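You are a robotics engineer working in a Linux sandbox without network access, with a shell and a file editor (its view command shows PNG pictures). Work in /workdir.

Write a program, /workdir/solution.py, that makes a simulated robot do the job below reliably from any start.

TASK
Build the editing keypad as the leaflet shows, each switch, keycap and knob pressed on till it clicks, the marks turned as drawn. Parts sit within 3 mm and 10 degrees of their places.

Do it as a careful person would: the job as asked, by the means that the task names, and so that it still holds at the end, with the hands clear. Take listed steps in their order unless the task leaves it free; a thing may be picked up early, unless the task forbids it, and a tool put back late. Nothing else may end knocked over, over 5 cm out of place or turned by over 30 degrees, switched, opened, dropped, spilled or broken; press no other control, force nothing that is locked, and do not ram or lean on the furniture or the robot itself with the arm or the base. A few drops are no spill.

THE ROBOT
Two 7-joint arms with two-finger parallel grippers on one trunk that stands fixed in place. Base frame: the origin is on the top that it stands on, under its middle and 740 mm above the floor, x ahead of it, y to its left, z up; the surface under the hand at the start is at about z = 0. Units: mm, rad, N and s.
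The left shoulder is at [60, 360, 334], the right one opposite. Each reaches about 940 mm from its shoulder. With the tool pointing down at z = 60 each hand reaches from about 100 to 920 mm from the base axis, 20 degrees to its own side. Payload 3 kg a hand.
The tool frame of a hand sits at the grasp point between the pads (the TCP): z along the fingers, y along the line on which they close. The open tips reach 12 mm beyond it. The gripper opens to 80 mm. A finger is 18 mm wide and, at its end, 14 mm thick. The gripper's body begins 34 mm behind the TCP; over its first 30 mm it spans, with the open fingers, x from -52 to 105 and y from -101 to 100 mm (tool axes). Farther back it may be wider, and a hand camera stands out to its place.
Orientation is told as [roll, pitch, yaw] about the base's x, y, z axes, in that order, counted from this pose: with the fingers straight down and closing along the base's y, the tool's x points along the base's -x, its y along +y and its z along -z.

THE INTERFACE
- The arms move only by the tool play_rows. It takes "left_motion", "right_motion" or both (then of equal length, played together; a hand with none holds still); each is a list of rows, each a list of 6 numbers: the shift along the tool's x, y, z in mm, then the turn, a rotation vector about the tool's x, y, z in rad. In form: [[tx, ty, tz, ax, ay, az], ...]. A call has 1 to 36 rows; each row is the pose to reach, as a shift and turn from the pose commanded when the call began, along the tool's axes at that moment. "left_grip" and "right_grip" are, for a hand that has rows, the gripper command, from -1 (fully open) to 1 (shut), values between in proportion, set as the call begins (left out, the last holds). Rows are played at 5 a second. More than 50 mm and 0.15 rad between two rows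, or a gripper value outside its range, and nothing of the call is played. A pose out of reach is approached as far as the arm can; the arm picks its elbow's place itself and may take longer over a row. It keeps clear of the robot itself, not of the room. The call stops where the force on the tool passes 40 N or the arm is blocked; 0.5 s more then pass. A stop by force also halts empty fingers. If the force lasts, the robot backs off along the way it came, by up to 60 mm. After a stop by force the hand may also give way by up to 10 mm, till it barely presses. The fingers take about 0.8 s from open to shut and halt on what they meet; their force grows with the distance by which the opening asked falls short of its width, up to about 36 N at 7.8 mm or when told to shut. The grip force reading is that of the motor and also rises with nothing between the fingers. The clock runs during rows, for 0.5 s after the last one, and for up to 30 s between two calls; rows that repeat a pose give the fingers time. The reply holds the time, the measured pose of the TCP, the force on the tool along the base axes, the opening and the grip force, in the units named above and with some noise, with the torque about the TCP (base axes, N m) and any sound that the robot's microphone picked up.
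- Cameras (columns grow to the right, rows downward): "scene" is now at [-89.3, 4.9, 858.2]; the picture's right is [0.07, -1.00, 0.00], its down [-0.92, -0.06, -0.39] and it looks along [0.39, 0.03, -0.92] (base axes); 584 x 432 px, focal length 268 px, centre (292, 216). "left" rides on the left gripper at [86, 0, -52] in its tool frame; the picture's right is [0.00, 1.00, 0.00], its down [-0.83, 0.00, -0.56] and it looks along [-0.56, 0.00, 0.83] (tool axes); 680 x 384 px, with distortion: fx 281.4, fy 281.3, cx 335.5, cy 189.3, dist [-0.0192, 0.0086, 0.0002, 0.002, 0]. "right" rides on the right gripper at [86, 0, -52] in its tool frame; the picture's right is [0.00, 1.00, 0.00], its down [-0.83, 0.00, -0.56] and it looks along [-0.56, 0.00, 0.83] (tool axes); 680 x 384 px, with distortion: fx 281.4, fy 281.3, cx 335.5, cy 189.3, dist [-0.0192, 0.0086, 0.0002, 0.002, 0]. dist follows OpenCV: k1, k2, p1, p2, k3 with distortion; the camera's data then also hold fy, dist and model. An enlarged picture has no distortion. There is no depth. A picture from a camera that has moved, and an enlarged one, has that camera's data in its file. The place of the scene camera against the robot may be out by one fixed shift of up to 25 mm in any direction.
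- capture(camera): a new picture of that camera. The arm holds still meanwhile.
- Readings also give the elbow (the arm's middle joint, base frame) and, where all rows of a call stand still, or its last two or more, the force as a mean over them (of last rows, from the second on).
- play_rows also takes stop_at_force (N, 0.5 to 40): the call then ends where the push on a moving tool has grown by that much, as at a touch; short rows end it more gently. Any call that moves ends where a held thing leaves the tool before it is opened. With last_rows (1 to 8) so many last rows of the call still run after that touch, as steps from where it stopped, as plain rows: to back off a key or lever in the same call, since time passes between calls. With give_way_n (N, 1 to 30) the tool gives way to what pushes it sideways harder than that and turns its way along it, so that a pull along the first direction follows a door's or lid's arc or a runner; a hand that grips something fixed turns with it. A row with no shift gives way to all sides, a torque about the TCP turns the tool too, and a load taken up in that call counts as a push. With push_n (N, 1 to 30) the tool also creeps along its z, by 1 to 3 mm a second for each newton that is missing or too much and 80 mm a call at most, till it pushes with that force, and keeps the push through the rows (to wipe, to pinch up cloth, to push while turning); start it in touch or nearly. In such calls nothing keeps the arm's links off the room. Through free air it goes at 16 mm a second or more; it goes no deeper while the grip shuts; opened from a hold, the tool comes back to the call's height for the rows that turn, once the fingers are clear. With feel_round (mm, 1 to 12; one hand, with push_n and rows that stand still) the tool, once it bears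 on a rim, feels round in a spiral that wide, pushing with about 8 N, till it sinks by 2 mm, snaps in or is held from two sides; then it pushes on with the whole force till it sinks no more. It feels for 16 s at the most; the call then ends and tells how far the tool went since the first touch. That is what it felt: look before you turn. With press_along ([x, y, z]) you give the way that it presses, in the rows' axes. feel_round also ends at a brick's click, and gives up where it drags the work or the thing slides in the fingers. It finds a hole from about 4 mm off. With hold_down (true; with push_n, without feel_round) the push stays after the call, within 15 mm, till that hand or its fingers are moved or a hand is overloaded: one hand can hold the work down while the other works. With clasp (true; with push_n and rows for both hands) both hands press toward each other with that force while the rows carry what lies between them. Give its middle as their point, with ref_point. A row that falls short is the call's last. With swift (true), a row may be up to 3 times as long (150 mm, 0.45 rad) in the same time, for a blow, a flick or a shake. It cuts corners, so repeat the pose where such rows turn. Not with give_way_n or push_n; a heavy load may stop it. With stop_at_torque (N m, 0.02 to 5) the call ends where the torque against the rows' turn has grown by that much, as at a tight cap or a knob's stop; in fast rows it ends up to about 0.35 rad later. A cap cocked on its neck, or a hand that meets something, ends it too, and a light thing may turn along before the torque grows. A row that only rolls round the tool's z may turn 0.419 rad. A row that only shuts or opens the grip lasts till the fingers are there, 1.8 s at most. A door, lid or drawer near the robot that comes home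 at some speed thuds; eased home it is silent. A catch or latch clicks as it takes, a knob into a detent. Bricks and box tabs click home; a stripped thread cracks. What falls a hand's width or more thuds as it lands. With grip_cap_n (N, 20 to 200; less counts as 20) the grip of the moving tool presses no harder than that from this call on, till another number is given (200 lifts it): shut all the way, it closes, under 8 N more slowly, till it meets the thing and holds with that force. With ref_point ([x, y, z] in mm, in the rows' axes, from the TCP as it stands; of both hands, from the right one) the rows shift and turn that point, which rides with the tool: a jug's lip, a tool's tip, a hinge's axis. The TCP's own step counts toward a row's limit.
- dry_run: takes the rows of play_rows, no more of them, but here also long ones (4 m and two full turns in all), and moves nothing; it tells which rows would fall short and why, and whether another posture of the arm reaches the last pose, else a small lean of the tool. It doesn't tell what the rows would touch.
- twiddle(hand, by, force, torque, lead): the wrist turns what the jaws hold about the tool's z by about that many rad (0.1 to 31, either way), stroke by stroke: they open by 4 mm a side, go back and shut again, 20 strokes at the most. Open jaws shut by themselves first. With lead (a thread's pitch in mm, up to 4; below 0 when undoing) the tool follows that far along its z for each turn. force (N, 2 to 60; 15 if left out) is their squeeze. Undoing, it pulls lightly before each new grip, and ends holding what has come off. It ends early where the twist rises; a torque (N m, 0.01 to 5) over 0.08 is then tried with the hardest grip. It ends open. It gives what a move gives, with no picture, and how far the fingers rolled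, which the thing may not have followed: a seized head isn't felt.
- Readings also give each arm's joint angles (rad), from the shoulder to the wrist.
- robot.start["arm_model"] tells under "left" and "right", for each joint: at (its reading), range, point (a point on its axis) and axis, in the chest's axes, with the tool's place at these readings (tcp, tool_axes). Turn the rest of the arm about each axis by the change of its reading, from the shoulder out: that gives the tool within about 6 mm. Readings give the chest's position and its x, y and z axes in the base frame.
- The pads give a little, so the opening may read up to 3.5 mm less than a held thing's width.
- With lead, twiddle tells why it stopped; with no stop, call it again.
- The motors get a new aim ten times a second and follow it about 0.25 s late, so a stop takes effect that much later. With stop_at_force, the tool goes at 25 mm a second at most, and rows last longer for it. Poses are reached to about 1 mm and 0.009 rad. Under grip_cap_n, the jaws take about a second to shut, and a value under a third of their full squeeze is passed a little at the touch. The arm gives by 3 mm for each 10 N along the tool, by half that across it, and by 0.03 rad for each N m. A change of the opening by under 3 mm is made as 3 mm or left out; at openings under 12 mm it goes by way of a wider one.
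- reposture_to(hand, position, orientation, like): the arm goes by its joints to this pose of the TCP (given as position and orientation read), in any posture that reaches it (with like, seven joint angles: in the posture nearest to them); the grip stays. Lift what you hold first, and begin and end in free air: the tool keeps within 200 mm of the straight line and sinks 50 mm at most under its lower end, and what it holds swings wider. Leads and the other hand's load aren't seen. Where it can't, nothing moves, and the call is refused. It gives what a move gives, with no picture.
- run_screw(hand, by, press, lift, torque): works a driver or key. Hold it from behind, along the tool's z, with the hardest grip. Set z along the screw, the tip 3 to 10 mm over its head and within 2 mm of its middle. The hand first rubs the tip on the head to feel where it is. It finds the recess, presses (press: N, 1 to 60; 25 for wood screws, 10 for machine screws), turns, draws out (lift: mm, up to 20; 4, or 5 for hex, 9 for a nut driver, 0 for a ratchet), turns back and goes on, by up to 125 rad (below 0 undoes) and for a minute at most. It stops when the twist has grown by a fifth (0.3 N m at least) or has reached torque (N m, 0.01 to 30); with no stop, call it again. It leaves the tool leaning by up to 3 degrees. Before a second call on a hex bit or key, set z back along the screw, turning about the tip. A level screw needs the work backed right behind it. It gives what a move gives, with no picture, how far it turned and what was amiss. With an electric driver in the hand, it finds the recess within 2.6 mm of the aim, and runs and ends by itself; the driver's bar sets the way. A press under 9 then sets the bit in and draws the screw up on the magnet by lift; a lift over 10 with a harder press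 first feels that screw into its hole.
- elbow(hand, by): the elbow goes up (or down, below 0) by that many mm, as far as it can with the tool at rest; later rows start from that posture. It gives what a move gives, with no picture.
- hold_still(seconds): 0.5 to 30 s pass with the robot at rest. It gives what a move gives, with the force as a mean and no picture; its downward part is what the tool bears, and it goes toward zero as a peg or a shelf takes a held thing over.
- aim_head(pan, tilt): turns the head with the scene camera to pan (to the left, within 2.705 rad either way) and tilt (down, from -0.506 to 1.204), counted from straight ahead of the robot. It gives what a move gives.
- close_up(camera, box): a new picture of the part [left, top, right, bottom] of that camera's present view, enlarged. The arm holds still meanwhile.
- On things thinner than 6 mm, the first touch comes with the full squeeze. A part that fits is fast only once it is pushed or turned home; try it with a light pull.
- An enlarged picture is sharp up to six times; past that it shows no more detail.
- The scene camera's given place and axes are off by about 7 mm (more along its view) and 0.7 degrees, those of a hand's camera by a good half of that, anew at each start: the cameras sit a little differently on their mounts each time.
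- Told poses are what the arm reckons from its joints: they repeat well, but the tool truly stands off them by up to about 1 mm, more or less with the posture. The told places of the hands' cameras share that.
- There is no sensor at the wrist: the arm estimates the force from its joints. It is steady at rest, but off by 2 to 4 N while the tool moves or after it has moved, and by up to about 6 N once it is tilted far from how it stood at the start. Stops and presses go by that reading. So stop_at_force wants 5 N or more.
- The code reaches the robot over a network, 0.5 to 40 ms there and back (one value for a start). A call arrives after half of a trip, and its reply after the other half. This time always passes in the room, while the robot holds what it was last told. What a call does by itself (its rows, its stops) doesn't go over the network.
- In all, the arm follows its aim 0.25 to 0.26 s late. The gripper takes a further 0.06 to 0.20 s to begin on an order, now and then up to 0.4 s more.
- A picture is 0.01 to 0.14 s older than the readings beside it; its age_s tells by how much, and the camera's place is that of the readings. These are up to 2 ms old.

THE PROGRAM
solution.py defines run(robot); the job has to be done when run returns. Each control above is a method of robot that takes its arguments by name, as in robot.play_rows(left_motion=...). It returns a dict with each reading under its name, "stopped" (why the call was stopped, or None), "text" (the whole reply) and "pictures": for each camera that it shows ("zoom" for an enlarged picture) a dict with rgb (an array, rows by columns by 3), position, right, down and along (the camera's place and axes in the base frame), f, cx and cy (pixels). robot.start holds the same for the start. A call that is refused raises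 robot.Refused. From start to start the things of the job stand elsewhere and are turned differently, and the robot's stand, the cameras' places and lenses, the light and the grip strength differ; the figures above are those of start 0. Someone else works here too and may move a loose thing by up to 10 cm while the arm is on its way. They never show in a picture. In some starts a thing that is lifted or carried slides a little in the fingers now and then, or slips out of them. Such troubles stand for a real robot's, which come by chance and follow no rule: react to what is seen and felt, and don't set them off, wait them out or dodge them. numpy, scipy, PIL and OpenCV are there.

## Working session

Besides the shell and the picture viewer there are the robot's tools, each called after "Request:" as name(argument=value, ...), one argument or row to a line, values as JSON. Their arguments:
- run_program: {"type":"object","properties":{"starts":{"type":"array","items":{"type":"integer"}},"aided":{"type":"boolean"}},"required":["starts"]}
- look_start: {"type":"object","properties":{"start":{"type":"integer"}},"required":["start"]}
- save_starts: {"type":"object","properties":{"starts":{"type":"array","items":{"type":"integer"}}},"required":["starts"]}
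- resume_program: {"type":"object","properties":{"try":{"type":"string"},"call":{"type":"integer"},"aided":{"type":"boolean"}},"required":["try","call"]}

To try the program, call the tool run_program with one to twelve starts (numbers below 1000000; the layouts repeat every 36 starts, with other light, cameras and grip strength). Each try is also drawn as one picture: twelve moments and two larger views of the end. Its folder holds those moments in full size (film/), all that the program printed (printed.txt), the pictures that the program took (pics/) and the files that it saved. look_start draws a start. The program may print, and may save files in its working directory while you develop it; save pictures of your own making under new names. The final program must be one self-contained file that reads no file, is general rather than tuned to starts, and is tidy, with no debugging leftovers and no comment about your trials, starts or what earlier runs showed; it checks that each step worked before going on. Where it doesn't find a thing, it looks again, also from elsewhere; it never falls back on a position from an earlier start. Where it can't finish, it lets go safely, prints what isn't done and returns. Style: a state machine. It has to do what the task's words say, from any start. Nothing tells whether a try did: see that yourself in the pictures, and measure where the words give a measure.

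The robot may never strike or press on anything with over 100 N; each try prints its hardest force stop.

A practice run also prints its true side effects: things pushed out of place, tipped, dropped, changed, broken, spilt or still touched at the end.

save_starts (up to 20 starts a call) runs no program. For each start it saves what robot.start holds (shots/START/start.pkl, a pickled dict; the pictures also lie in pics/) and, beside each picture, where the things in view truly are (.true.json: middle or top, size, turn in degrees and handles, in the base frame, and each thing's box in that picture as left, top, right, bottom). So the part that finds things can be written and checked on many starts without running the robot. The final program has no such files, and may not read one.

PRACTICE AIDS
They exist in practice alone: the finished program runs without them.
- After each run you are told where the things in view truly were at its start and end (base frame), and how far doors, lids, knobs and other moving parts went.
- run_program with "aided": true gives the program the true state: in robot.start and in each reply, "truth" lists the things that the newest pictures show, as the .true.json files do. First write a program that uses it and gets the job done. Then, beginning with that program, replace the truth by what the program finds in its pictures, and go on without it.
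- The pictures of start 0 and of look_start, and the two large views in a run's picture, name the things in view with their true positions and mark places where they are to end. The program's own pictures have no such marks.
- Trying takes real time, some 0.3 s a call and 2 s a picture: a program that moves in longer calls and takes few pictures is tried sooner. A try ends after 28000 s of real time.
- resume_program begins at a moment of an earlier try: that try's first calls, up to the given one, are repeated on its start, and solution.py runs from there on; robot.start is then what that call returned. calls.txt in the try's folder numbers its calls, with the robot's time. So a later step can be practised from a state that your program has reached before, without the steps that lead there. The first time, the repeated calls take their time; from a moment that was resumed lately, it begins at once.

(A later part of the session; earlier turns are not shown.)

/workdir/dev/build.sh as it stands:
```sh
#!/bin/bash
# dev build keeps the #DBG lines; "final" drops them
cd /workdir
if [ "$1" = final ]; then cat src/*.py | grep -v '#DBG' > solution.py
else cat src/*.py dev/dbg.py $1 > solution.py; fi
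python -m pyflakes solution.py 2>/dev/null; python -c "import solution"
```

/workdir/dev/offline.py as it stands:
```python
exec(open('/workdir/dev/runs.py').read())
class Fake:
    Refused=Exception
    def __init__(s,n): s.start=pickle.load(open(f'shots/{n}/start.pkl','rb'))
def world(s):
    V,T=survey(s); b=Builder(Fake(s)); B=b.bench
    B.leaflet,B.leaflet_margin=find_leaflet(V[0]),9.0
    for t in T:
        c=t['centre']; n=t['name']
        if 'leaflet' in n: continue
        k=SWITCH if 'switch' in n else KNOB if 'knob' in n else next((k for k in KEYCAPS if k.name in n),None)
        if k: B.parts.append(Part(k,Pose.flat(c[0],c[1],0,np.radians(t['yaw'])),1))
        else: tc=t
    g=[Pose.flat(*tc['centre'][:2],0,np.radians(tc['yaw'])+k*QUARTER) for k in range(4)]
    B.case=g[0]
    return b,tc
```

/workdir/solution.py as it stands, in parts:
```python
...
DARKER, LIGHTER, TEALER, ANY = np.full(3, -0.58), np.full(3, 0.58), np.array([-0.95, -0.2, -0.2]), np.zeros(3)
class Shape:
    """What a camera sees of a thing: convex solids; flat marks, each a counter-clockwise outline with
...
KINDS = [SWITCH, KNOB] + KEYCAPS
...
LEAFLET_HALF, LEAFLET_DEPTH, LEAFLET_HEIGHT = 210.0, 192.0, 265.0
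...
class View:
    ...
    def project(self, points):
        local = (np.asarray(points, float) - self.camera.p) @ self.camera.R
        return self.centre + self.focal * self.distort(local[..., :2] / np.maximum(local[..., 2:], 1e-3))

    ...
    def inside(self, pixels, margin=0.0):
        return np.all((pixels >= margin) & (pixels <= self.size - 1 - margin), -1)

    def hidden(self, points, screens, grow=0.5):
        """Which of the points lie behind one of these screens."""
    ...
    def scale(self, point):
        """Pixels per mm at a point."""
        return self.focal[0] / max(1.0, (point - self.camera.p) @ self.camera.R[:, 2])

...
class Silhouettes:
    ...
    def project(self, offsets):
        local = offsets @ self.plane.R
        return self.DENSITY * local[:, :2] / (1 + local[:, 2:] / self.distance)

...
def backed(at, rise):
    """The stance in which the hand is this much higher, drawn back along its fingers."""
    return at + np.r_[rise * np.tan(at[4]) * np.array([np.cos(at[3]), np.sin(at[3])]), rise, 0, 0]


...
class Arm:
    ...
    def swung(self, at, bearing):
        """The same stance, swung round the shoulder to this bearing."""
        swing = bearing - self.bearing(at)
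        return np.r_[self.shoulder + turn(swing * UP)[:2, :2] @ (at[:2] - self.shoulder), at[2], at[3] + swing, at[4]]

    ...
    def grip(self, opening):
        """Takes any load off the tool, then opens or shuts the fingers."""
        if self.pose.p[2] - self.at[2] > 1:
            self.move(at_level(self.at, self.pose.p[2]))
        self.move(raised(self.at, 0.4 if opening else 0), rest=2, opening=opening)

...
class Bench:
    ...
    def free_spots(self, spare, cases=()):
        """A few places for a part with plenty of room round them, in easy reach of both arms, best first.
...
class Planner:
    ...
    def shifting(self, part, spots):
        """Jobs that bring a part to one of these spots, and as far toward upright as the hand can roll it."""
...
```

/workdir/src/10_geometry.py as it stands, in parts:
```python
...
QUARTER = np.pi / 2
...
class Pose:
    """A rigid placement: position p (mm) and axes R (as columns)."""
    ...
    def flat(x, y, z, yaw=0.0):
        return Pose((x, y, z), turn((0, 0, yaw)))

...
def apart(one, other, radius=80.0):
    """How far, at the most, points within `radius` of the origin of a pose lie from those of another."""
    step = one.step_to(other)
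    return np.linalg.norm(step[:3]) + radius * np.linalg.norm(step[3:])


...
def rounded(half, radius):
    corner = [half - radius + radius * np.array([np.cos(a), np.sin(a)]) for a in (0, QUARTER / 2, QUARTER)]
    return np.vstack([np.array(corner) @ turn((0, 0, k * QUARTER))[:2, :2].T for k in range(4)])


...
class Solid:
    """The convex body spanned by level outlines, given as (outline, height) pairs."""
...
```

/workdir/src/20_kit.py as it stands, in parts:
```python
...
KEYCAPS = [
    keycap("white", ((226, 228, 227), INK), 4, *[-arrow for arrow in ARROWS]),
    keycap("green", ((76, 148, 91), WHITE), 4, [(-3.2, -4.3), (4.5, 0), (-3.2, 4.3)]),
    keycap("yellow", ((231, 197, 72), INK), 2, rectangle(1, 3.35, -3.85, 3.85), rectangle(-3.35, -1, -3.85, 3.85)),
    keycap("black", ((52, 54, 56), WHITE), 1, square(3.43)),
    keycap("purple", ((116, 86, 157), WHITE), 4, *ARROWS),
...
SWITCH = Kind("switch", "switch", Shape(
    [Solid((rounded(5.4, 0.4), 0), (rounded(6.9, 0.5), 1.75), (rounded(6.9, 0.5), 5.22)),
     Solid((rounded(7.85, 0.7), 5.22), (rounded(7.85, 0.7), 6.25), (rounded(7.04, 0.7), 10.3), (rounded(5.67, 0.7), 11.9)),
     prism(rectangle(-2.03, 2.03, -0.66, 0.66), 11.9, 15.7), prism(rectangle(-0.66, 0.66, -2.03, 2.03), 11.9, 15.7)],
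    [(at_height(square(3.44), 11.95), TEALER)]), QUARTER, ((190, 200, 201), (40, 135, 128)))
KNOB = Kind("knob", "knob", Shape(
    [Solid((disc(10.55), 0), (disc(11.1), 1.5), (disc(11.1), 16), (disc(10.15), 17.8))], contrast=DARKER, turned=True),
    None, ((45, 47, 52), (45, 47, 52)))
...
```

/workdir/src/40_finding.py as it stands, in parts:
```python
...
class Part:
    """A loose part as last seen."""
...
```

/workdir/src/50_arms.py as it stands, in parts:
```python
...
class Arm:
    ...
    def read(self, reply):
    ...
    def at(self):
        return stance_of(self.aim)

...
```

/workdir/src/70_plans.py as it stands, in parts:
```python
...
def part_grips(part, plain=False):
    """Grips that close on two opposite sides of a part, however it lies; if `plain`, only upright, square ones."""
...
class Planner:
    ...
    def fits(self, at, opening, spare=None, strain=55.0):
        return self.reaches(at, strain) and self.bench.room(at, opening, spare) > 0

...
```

```bash
cd /workdir && ls dev; cat > dev/reach_min.py <<'EOF'
import sys,time
from multiprocessing import Pool
exec(open('/workdir/dev/offline.py').read())
b,tc=world(0); B=b.bench; B.parts=[]; B.case=Pose.flat(330,-150,0,QUARTER); B.right_edge=-470.; B.daring=float(sys.argv[1])
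P=b.planners[b.arms[0]]; sh=b.arms[0].shoulder
def best(a):
    k,bear,yaw=a; kind=[SWITCH,KEYCAPS[0],KNOB][k]; lo,hi=96,128; g0=None
    while hi-lo>1:
        r=(lo+hi)//2
        part=Part(kind,Pose.flat(*sh+r*np.array([np.cos(bear),np.sin(bear)]),0,bear+yaw),1)
        g=next((g for g in sorted(part_grips(part),key=P.trouble_with) if P.fits(g.at,g.gape,part)),None)
        if g: hi,g0=r,g
        else: lo=r
    return hi,(g0 and (round(g0.at[4],2),round(g0.aside)))
A=[(k,bear,yaw) for k in range(3) for bear in (-1.4,-.74,-.3,.3,1.2,1.5) for yaw in (0,.4,.8,1.2)]
with Pool(8) as p: R=p.map(best,A)
for k in range(3):
    print(['switch','cap','knob'][k],' | '.join(' '.join(str(r[0]) for a,r in zip(A,R) if a[0]==k and a[1]==bear) for bear in (-1.4,-.74,-.3,.3,1.2,1.5)))
print(collections.Counter(r[1] for r in R))
EOF
nproc; time python dev/reach_min.py 0; python dev/reach_min.py 4
```

```text
base.py
brief.py
build.sh
cal0.npy
collect.py
data.py
dbg.py
ed.py
eval_fallen.py
eval_hand.py
eval_held.py
eval_parts.py
exp.py
fallen.py
inhand.py
mont.py
offline.py
refit.py
runs.py
show.py
survey_run.py
t1.py
t2.py
t3.py
t4.py
t5.py
vis.py
x_drag.py
x_drop.py
x_grip.py
x_reach.py
x_reach2.py
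x_reach3.py
2
switch 115 115 115 115 | 117 116 115 115 | 116 115 115 116 | 111 111 111 112 | 105 105 106 105 | 111 111 112 111
cap 120 119 119 120 | 119 119 118 118 | 119 117 117 118 | 116 115 115 116 | 112 112 112 112 | 115 115 116 116
knob 115 115 115 115 | 116 116 116 116 | 115 115 115 115 | 112 112 112 112 | 106 106 106 106 | 112 112 112 112
Counter({(np.float64(0.95), 0): 27, (np.float64(0.85), 26): 8, (np.float64(0.85), -26): 7, (np.float64(0.85), 27): 4, (np.float64(0.85), -27): 4, (np.float64(0.85), 24): 4, (np.float64(0.85), -25): 4, (np.float64(0.95), 26): 3, (np.float64(-0.5), -27): 2, (np.float64(-0.5), -26): 2, (np.float64(0.85), -24): 2, (np.float64(0.95), 27): 1, (np.float64(0.95), 28): 1, (np.float64(0.95), -27): 1, (np.float64(0.95), -26): 1, (np.float64(0.85), 25): 1})
switch 111 111 112 111 | 112 112 111 111 | 112 111 111 111 | 107 107 107 108 | 104 104 103 103 | 110 110 111 111
cap 115 115 115 115 | 115 115 114 114 | 115 113 113 114 | 112 111 111 112 | 112 112 112 112 | 115 115 116 116
knob 111 111 111 111 | 112 112 112 112 | 111 111 111 111 | 107 107 107 107 | 102 102 102 102 | 112 112 112 112
Counter({(np.float64(0.95), 0): 24, (np.float64(0.85), 26): 10, (np.float64(0.85), -26): 7, (np.float64(0.85), -27): 5, (np.float64(0.85), 24): 5, (np.float64(0.85), -25): 4, (np.float64(0.95), -25): 4, (np.float64(0.85), 27): 3, (np.float64(0.95), -27): 2, (np.float64(-0.5), -27): 2, (np.float64(-0.5), -26): 2, (np.float64(0.95), 28): 1, (np.float64(0.95), 26): 1, (np.float64(-0.5), 0): 1, (np.float64(0.85), -24): 1})
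real	2m23.730s
user	4m31.961s
sys	0m0.311s
```

```bash
cd /workdir && cat dev/x_drag.py | head -50; cat dev/x_reach3.py | head -70; cat dev/dbg.py; grep -c . runs/032_start110/calls.txt; tail -22 runs/032_start110/calls.txt | cut -c1-120
```

```text
def run(robot):
    b = Builder(robot)
    b.clear_view(); b.find_case(); bench = b.bench
    b.use(b.arms[1]); arm = b.arm
    if not arm.calibrated: b.calibrate_hand()
    for depth, d in ((3, (25, -25, 0.0)), (5, (25, -25, 0.3)), (5, (0, 0, -0.3)), (7, (-20, 20, -0.2)), (None, (20, -20, 0.3)), (None, (0, 0, -0.3))):
        c0 = bench.case
        if depth: ats = [stance(c0((0, -1, PLATE_Z + TIPS)), c0.yaw + s * QUARTER) for s in (1, -1)]
        else: ats = [stance(c0((67.25, -1, PLATE_Z + TIPS + 4)), c0.yaw + s * np.pi) for s in (0, 1)]
        at = min(ats, key=lambda at: abs(arm.twist(at)))
        if not b.go(raised(at, 30)): print("no way"); continue
        arm.move(raised(at, 6), rest=1, opening=70)
        c1 = Pose.flat(c0.p[0] + d[0], c0.p[1] + d[1], 0, c0.yaw + d[2]); P = c1 @ c0.inverse() @ pose_of(at)
        if depth: arm.move(raised(at, -depth), step=1, rest=1)
        else: arm.move(at); arm.move(at, rest=3, opening=0)
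        f0 = arm.force; end = stance((*P.p[:2], arm.at[2]), arm.at[3] + d[2])
        arm.move(*np.linspace(arm.at, end, 12), rest=2)
        f = arm.force; w = arm.width; arm.move(arm.at, rest=2, opening=70); arm.move(at_level(arm.at, CARRY + 20), rest=1)
        bench.case = c1; b.measure_case(arm.look())
        print("drag", depth, w, f0, f, "miss", bench.case.p - c1.p, round(np.degrees(wrap(bench.case.yaw - c1.yaw)), 1))

import re, pickle
def run(robot):
    b = Builder(robot); b.clear_view()
    L, R = b.arms
    OUT = []
    def first_bad(arm, head, stances):
        tr = arm.trace(head, 150, 0.7)
        rows = tr + [np.r_[s[:3], tr[-1][3:]] for s in stances]
        if len(rows) > 36: return None, "long"
        t = robot.dry_run(**arm.rows(rows)).get(arm.side + " hand would fall short")
        if not t: return len(stances), "free"
        m = re.search(r"\(row (\d+): (.*?);", t)
        return int(m[1]) - len(tr) - 1, "b" if "body" in m[2] else "o" if "other" in m[2] else "j" if "joint" in m[2] else "?"
    def nearest(arm, post, phi, pitch, lat, lift, opening):
        out = np.array([np.cos(phi), np.sin(phi)]); side = np.array([-out[1], out[0]])
        yaw = phi + (0 if pitch > 0 else np.pi)
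        z = lift + TIPS * np.cos(pitch) + 9 * abs(np.sin(pitch))
        at = lambda d, z=z: stance((*(post + d * out + lat * side), z), yaw, pitch)
        head = [at(230, 90), at(215)]
        ds = np.arange(205, 10, -10)
        k, why = first_bad(arm, head, [at(d) for d in ds])
        if why != "b" or k < 0: return f"-{why}"
        ds = ds[k] + np.arange(20, -1, -1.0)
        k, why = first_bad(arm, head, [at(d) for d in ds])
        if why != "b" or k < 1: return f"-{why}"
        OUT.append((arm.side, post, at(ds[k - 1]), opening)); pickle.dump(OUT, open("guard.pkl", "wb"))
        return f"{ds[k - 1]:.0f}"
    M = np.zeros(2)
    for arm, cases in ((L, ((L.shoulder, -1.6), (L.shoulder, -1.1), (L.shoulder, 1.2), (M, 0.0), (M, 0.7))), (R, ((R.shoulder, 0.3), (R.shoulder, 1.3), (M, 0.0), (M, 0.7), (M, -0.7)))):
        arm.reposture(arm.ready)
        for post, phi in cases:
            arm.reposture(arm.ready)
            arm.move(stance((*post + 330 * np.array([np.cos(0.5 * phi), np.sin(0.5 * phi)]), 120), 0.5 * phi), rest=3, opening=80)
            for pitch, lift in ((0.85, 0.8), (0.85, 20), (0.85, 55), (0.95, 5.8)) + (((-0.3, 0.8), (-0.01, 0.8), (-0.01, 55)) if post is M else ()):
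                log(arm.side, post, phi, pitch, lift, *[nearest(arm, post, phi, pitch, lat, lift, 80) for lat in (-90, -60, -30, 0, 30, 60, 90)])
        arm.reposture(arm.ready); arm.reposture(arm.park)


np.set_printoptions(precision=2, suppress=True, linewidth=200)
LOG = []


def log(*items):
    LOG.append(" ".join(f"{i:.2f}" if isinstance(i, float) else str(i) for i in items))
    with open("log.txt", "a") as f:
        f.write(LOG[-1] + "\n")
TIME_CAP = 1800
722
701 718.2 s close_up
702 718.3 s close_up
703 718.3 s close_up
704 718.4 s close_up
705 718.4 s close_up
706 718.4 s close_up
707 718.5 s close_up
708 718.5 s close_up
709 728.8 s capture
710 728.8 s close_up
711 728.9 s close_up
712 728.9 s close_up
713 729.0 s close_up
714 729.0 s close_up
715 729.0 s close_up
716 729.1 s close_up
717 729.1 s close_up
718 729.1 s close_up
719 729.2 s close_up
720 729.2 s close_up
721 729.3 s close_up
722 729.3 s close_up
```

```bash
cd /workdir && python - <<'EOF'
import sys
sys.path.insert(0,'dev'); from ed import sub
sub('80_','''        self.bench.parts, self.bench.daring = [], 2.0 * self.surveys
        self.surveys, self.searches = self.surveys + 1, 0
''','''        self.surveys, self.searches = self.surveys + 1, 0
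        self.bench.parts, self.bench.daring = [], 2.0 * self.surveys
''')
EOF
cat > /tmp/t.py <<'EOF'
import time
exec(open('/workdir/dev/offline.py').read())
b,tc=world(12); B=b.bench; B.right_edge=-478.; B.daring=2
B.case=Pose.flat(187,114,0,np.radians(-91))
pl=[('red', 255, -128), ('purpl', 184, -160), ('pink', 35, -115), ('black', 204, -56), ('yello', 250, -7), ('orang', 4, 90), ('white', 395, -141), ('green', 270, -64), ('blue', 278, 39), ('knob', 348, 190), ('knob', 295, 235),('switch',185,405)]
B.parts=[Part(next(k for k in KINDS if k.name.startswith(n)),Pose.flat(x,y,0,np.radians(-131)),1) for n,x,y in pl]
t=time.time(); sp=B.free_spots(B.parts[-1]); print([tuple(map(int,s)) for s in sp],time.time()-t)
P=b.planners[b.arms[0]]
for j in itertools.islice(P.shifting(B.parts[-1],sp),4): print(j.grip.at.round(2),j.goal.round(2),round(j.cost,2),time.time()-t)
EOF
python /tmp/t.py; dev/build.sh final; awk 'length>120{print FILENAME": "FNR": "length}' solution.py; dev/build.sh
```

```text
[(340, -150), (380, -200), (440, -180), (420, -240), (300, 160), (300, 100), (390, -290), (300, 0), (300, -100), (330, 450), (220, -100), (440, -320), (390, 450), (350, -250), (310, 270), (310, -200), (310, 390), (280, 480), (440, 480), (310, 330), (360, -340), (180, -30), (240, -40), (260, -170)] 0.004179716110229492
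[186.08 406.24  15.81   0.86   0.85] [ 338.36 -149.97   15.81    3.12    0.85] 0.86 0.5288605690002441
[186.08 406.24  15.81   0.86   0.85] [ 378.36 -199.97   15.81    3.12    0.85] 0.86 0.5294051170349121
[188.05 408.51  15.81   0.86   0.85] [ 375.36 -199.92   15.81    3.12    0.85] 1.01 0.617506742477417
[188.05 408.51  15.81   0.86   0.85] [ 435.36 -179.92   15.81    3.12    0.85] 1.01 0.6179378032684326
solution.py: 172: 121
solution.py: 194: 123
solution.py: 251: 124
solution.py: 621: 124
solution.py: 1334: 121
solution.py: 1532: 123
```

```bash
cd /workdir && python - <<'EOF'
import sys
sys.path.insert(0,'dev'); from ed import sub
sub('20_','''    body = Solid((rounded(9.15, 1.2), 0), (rounded(9.15, 1.2), 3.35), (rounded(7.6, 1.8), 10), (rounded(6.8, 1.3), 10.5))''',
'''    skirt = rounded(9.15, 1.2)
    body = Solid((skirt, 0), (skirt, 3.35), (rounded(7.6, 1.8), 10), (rounded(6.8, 1.3), 10.5))''')
sub('20_','''     Solid((rounded(7.85, 0.7), 5.22), (rounded(7.85, 0.7), 6.25), (rounded(7.04, 0.7), 10.3), (rounded(5.67, 0.7), 11.9)),''',
'''     Solid(*[(rounded(half, 0.7), z) for half, z in ((7.85, 5.22), (7.85, 6.25), (7.04, 10.3), (5.67, 11.9))]),''')
sub('20_','''LEAFLET = Shape([], [(np.array([(0, LEAFLET_HALF, 0), (0, -LEAFLET_HALF, 0), (LEAFLET_DEPTH, -LEAFLET_HALF, LEAFLET_HEIGHT),
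                                (LEAFLET_DEPTH, LEAFLET_HALF, LEAFLET_HEIGHT)]), LIGHTER)], spacing=8.0)''',
'''LEAFLET_RIM = np.array([(0, 1, 0), (0, -1, 0), (1, -1, 1), (1, 1, 1)]) * (LEAFLET_DEPTH, LEAFLET_HALF, LEAFLET_HEIGHT)
LEAFLET = Shape([], [(LEAFLET_RIM, LIGHTER)], spacing=8.0)''')
sub('70_','''            awkwardness = abs(pitch) + 2 * abs(skew) + 0.01 * (lap - 9) ** 2 + 0.7 * abs(side) + 0.15 * abs(z - tips[0])
''','''            awkwardness = abs(pitch) + 2 * abs(skew) + 0.01 * (lap - 9) ** 2 + 0.7 * abs(side) + 0.15 * (z - tips[0])
''')
sub('75_','''                case = min((seen for _, seen in sightings), key=lambda one: sum(apart(one, seen) for _, seen in sightings))
''','''                poses = [seen for _, seen in sightings]
                case = min(poses, key=lambda pose: sum(apart(pose, other) for other in poses))
''')
EOF
dev/build.sh final; awk 'length>120{print FILENAME": "FNR": "$0}' solution.py; cat src/10_geometry.py src/30_vision.py
```

```text
solution.py: 622:     return view.inside(view.project(sockets), 7 * view.scale(case.p)).all() and not view.hidden(sockets, view.screens).any()
solution.py: 1335:         paths += [[arm.swung(backed(at, 15), bearing) for bearing, _ in swing] + [over] for at in (start, over) if at[4]]
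import collections
import functools
import itertools

import cv2
import numpy as np
from scipy import ndimage
from scipy.optimize import least_squares
from scipy.spatial import ConvexHull
from scipy.spatial.transform import Rotation

# ---------------------------------------------------------------- geometry

QUARTER = np.pi / 2
UP = np.array([0.0, 0.0, 1.0])


def wrap(angle, period=2 * np.pi):
    return (angle + period / 2) % period - period / 2


def turn(vector):
    return cv2.Rodrigues(np.asarray(vector, float))[0]


def turn_vector(matrix):
    return Rotation.from_matrix(matrix).as_rotvec()


class Pose:
    """A rigid placement: position p (mm) and axes R (as columns)."""

    def __init__(self, p=(0, 0, 0), R=None):
        self.p = np.array(p, float)
        self.R = np.eye(3) if R is None else R

    @staticmethod
    def flat(x, y, z, yaw=0.0):
        return Pose((x, y, z), turn((0, 0, yaw)))

    def __matmul__(self, other):
        return Pose(self.p + self.R @ other.p, self.R @ other.R)

    def __call__(self, points):
        return np.asarray(points, float) @ self.R.T + self.p

    def inverse(self):
        return Pose(-self.R.T @ self.p, self.R.T)

    def moved(self, shift):
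        return Pose(self.p + shift, self.R)

    def nudged(self, step):
        """Shifted and turned along its own axes by a six-vector."""
        return self @ Pose(step[:3], turn(step[3:6]))

    def step_to(self, other):
        relative = self.inverse() @ other
        return np.r_[relative.p, turn_vector(relative.R)]

    @property
    def yaw(self):
        return float(np.arctan2(-self.R[0, 1], self.R[1, 1]))

    @property
    def tilt(self):
        return float(np.arccos(min(1.0, abs(self.R[2, 2]))))


def apart(one, other, radius=80.0):
    """How far, at the most, points within `radius` of the origin of a pose lie from those of another."""
    step = one.step_to(other)
    return np.linalg.norm(step[:3]) + radius * np.linalg.norm(step[3:])


TOOL_DOWN = np.diag([-1.0, 1.0, -1.0])


def tool_pose(position, yaw, pitch=0.0):
    return Pose(position, turn((0, 0, yaw)) @ turn((0, pitch, 0)) @ TOOL_DOWN)


def rectangle(x0, x1, y0, y1):
    return np.array([(x0, y0), (x1, y0), (x1, y1), (x0, y1)], float)


def square(half):
    return rectangle(-half, half, -half, half)


def disc(radius, sides=24):
    angles = np.arange(sides) * 2 * np.pi / sides
    return radius * np.stack([np.cos(angles), np.sin(angles)], 1)


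def rounded(half, radius):
    corner = [half - radius + radius * np.array([np.cos(a), np.sin(a)]) for a in (0, QUARTER / 2, QUARTER)]
    return np.vstack([np.array(corner) @ turn((0, 0, k * QUARTER))[:2, :2].T for k in range(4)])


def at_height(outline, z):
    return np.c_[outline, np.full(len(outline), z)]


def grid(low, high, spacing):
    counts = np.ceil(np.subtract(high, low) / spacing).astype(int) + 1
    axes = [np.linspace(*span) for span in zip(low, high, counts)]
    return np.stack(np.meshgrid(*axes), -1).reshape(-1, len(axes))


class Solid:
    """The convex body spanned by level outlines, given as (outline, height) pairs."""

    def __init__(self, *levels):
        self.points = np.vstack([at_height(outline, z) for outline, z in levels])
        self.planes = np.unique(ConvexHull(self.points).equations.round(6), axis=0)
        self.middle = self.points.mean(0)
        self.radius = np.linalg.norm(self.points - self.middle, axis=1).max()

    def gaps(self, points):
        """How far each point lies outside the body, at the least."""
        return (points @ self.planes[:, :3].T + self.planes[:, 3]).max(1)

    def gap(self, points):
        return float(self.gaps(points).min())

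    def hides(self, eye, points, grow=-0.08):
        start = self.planes[:, :3] @ eye + self.planes[:, 3] - grow
        rate = (points - eye) @ self.planes[:, :3].T
        crossing = -start / np.where(np.abs(rate) < 1e-9, 1e-9, rate)
        enter = np.where(rate < 0, crossing, -np.inf).max(1)
        leave = np.where(rate >= 0, crossing, np.inf).min(1)
        return (enter < leave) & (enter < 1) & (leave > 0)


def prism(outline, bottom, top):
    return Solid((outline, bottom), (outline, top))
# ---------------------------------------------------------------- pictures

class View:
    """One picture with its camera. `fix` corrects the told place of the camera, along its own axes.
    `tool` is the pose of the hand that took it; `screens` are (solid, pose) pairs that block the view."""

    def __init__(self, picture, fix=np.zeros(6)):
        self.tool, self.screens = None, []
        self.image = np.asarray(picture["rgb"], np.float32)
        left, _, right = np.linalg.svd(np.array([picture["right"], picture["down"], picture["along"]]).T)
        self.told = Pose(picture["position"], left @ right)
        self.camera = self.told.nudged(fix)
        self.focal = np.array([picture["f"], picture.get("fy", picture["f"])])
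        self.centre = np.array([picture["cx"], picture["cy"]]) - 0.5
        self.dist = picture.get("dist")
        self.size = np.array(self.image.shape[1::-1])

    def distort(self, xy):
        if self.dist is None:
            return xy
        k1, k2, p1, p2, k3 = self.dist
        x, y = np.clip(xy[..., 0], -2, 2), np.clip(xy[..., 1], -2, 2)
        r = x * x + y * y
        gain = r * (k1 + r * (k2 + r * k3))
        return xy + np.stack([x * gain + 2 * p1 * x * y + p2 * (r + 2 * x * x),
                              y * gain + p1 * (r + 2 * y * y) + 2 * p2 * x * y], -1)

    def project(self, points):
        local = (np.asarray(points, float) - self.camera.p) @ self.camera.R
        return self.centre + self.focal * self.distort(local[..., :2] / np.maximum(local[..., 2:], 1e-3))

    def on_level(self, pixels, z):
        wanted = xy = (np.asarray(pixels, float) - self.centre) / self.focal
        for _ in range(4):
            xy = xy + wanted - self.distort(xy)
        return self.along_rays(self.camera(np.concatenate([xy, np.ones_like(xy[..., :1])], -1)), z)

    def along_rays(self, points, z):
        """The points moved along the lines of sight to this height."""
        rays = points - self.camera.p
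        return self.camera.p + rays * (z - self.camera.p[2]) / np.minimum(rays[..., 2:], -1e-3)

    def inside(self, pixels, margin=0.0):
        return np.all((pixels >= margin) & (pixels <= self.size - 1 - margin), -1)

    def hidden(self, points, screens, grow=0.5):
        """Which of the points lie behind one of these screens."""
        behind, rays = np.zeros(len(points), bool), points - self.camera.p
        rays /= np.linalg.norm(rays, axis=1, keepdims=True)
        for solid, place in screens:
            back, toward = place.inverse(), place(solid.middle) - self.camera.p
            near = toward @ toward - (rays @ toward) ** 2 < (solid.radius + 2 * grow) ** 2
            if near.any():
                behind[near] |= solid.hides(back(self.camera.p), back(points[near]), grow)
        return behind

    def scale(self, point):
        """Pixels per mm at a point."""
        return self.focal[0] / max(1.0, (point - self.camera.p) @ self.camera.R[:, 2])

    def sample(self, pixels, image=None):
        pixels = pixels.astype(np.float32)
        return cv2.remap(self.image if image is None else image, pixels[..., 0], pixels[..., 1],
                         cv2.INTER_LINEAR, borderMode=cv2.BORDER_REPLICATE)

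    def flatten(self, pose, half, density):
        """The x-y plane of `pose` as seen square on (columns along x, rows along y), and where it is in view."""
        xs, ys = (np.arange(-round(h * density), round(h * density) + 1) / density for h in np.broadcast_to(half, 2))
        x, y = np.meshgrid(xs, ys)
        pixels = self.project(pose(np.stack([x, y, np.zeros_like(x)], -1)))
        blur = 0.4 * self.scale(pose.p) / density
        image = cv2.GaussianBlur(self.image, (0, 0), min(blur, 4.0)) if blur > 0.6 else self.image
        return self.sample(pixels, image), self.inside(pixels)


class Edges:
    """Points along the visible edges of a shape in one view, and where the picture shows those edges."""

    def __init__(self, view, shape, pose):
        self.view = view
        eye = pose.inverse()(view.camera.p)
        outlines = [solid.points[cv2.convexHull(view.project(pose(solid.points)).astype(np.float32),
                                                clockwise=True, returnPoints=False)[:, 0]] for solid in shape.solids]
        points, tangents, contrasts, owners = [], [], [], []
        for index, (outline, contrast) in enumerate([(outline, shape.contrast) for outline in outlines] + shape.marks):
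            sides = np.roll(outline, -1, 0) - outline
            lengths = np.linalg.norm(sides, axis=1)
            counts = np.maximum((lengths > 0.6) * 1, (lengths / shape.spacing - 0.8).astype(int))
            side = np.repeat(np.arange(len(outline)), counts)
            share = (np.arange(len(side)) - (np.cumsum(counts) - counts)[side] + 1) / (counts[side] + 1)
            points.append(outline[side] + sides[side] * share[:, None])
            tangents.append(sides[side] / lengths[side, None])
            contrasts += [contrast] * len(side)
            owners += [index] * len(side)
        points = np.vstack(points)
        seen = (pose(points) - view.camera.p) @ view.camera.R[:, 2] > 20
        for index, solid in enumerate(shape.solids):
            seen &= ~solid.hides(eye, points, 0.1 if solid.points[:, 2].max() > 15 else -0.08) | np.equal(owners, index)
        for solid in shape.covers:
            seen &= ~solid.hides(eye, points)
        seen &= ~view.hidden(pose(points), view.screens)
        self.points, self.tangents, self.contrasts = points[seen], np.vstack(tangents)[seen], np.array(contrasts)[seen]
        self.marked = self.contrasts.any(1) & (np.array(owners)[seen] >= len(outlines))

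    def measure(self, pose, reach):
        """Looks across each edge, `reach` mm to both sides, for the sharpest change of colour."""
        view = self.view
        pixels = view.project(pose(self.points))
        self.scale = view.scale(pose(np.average(self.points, 0, view.inside(pixels) + 1e-6)))
        along = view.project(pose(self.points + 0.1 * self.tangents)) - pixels
        along /= np.linalg.norm(along, axis=1, keepdims=True) + 1e-9
        self.normals = np.stack([along[:, 1], -along[:, 0]], 1)
        span = max(2.0, round(reach * self.scale))
        offsets = np.arange(-span - 2.5, span + 2.6, 0.5)
        across = pixels[:, None] + offsets[None, :, None] * self.normals[:, None]
        spread = max(0.6, 0.12 * self.scale)
        profile = sum(view.sample(across + k * spread * along[:, None]) for k in (-1, 0, 1)) / 3
        slope = ndimage.gaussian_filter1d(profile, 2.0, axis=1, order=1) * 2
        grey = slope.mean(2, keepdims=True)
        strength = np.where(self.contrasts.any(1)[:, None], (slope * self.contrasts[:, None]).sum(2),
                            np.linalg.norm(slope - 0.4 * grey, axis=2))
        favoured = strength * (1 - 0.3 * (offsets / span) ** 2)
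        best, rows = favoured[:, 5:-5].argmax(1) + 5, np.arange(len(pixels))
        before, peak, after = (strength[rows, best + k] for k in (-1, 0, 1))
        fine = 0.5 * (before - after) / np.minimum(before - 2 * peak + after, -1e-6)
        self.in_view = view.inside(pixels, span + 2)
        self.found = pixels + (offsets[best] + 0.5 * np.clip(fine, -1, 1))[:, None] * self.normals
        clearness = np.clip(peak / (0.06 * profile.mean((1, 2)) + 2.0), 0, 1)
        self.weights = clearness * (np.abs(fine) < 1.5) * self.in_view * np.where(self.marked, 1.0, 0.5)

    def misses(self, pose):
        return ((self.view.project(pose(self.points)) - self.found) * self.normals).sum(1) / self.scale

    def support(self, pose, chosen=True):
        """The share of the chosen points in view that lie on a clear edge."""
        chosen = chosen & self.in_view
        good = np.abs(self.misses(pose)) < max(0.4, 0.7 / self.scale)
        good &= self.weights > np.where(self.marked, 0.3, 0.12)
        return float(good[chosen].sum() / max(chosen.sum(), 12))


ON_TABLE = np.array([5, 5, 0.001, 1e-5, 1e-5, 1.0])


def fit(views, shape, guess, leeway=ON_TABLE, reaches=(1.2, 0.6, 0.5)):
    """The pose near `guess` at which the shape's edges lie on those of the pictures.
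    `leeway` is how far each of its six coordinates may be expected to be off."""
    pose, step, leeway = guess, np.zeros(6), np.r_[leeway[:5], 1e-5 if shape.turned else leeway[5]]
    deltas = np.diag([0.02, 0.02, 0.02, 0.002, 0.002, 0.002])
    for reach in reaches:
        edges = [Edges(view, shape, pose) for view in views]
        edges = [edge for edge in edges if len(edge.points)]
        if not edges:
            return guess, []
        for edge in edges:
            edge.measure(pose, reach)
        weights = np.concatenate([edge.weights for edge in edges])

        def misses(at):
            placed = guess.nudged(at)
            return np.concatenate([edge.misses(placed) for edge in edges])

        slopes = np.stack([(misses(step + delta) - misses(step)) / delta.sum() for delta in deltas], 1)
        for tolerance in np.maximum(np.array([1.0, 0.5, 0.3, 0.2]) * reach, 0.4):
            miss = misses(step)
            trust = weights / (1 + (miss / tolerance) ** 2) ** 2 / 0.3 ** 2
            normal = slopes.T @ (slopes * trust[:, None]) + np.diag(leeway ** -2.0)
            step = step - np.linalg.solve(normal, slopes.T @ (trust * miss) + step / leeway ** 2)
        pose = guess.nudged(step)
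    return pose, edges


def agreement(edges, pose, marked=True):
    return min((edge.support(pose, edge.marked == marked) for edge in edges), default=0.0)
```

```bash
cd /workdir && python - <<'EOF'
import sys
sys.path.insert(0,'dev'); from ed import sub
sub('40_','''    return view.inside(view.project(sockets), 7 * view.scale(case.p)).all() and not view.hidden(sockets, view.screens).any()''',
'''    return np.all(view.inside(view.project(sockets), 7 * view.scale(case.p)) & ~view.hidden(sockets, view.screens))''')
sub('70_','''        paths += [[arm.swung(backed(at, 15), bearing) for bearing, _ in swing] + [over] for at in (start, over) if at[4]]''',
'''        paths += [[arm.swung(backed(at, 15), angle) for angle, _ in swing] + [over] for at in (start, over) if at[4]]''')
EOF
dev/build.sh final; awk 'length>120{print FILENAME": "FNR": "$0}' solution.py; dev/build.sh
```

```text
(no output)
```

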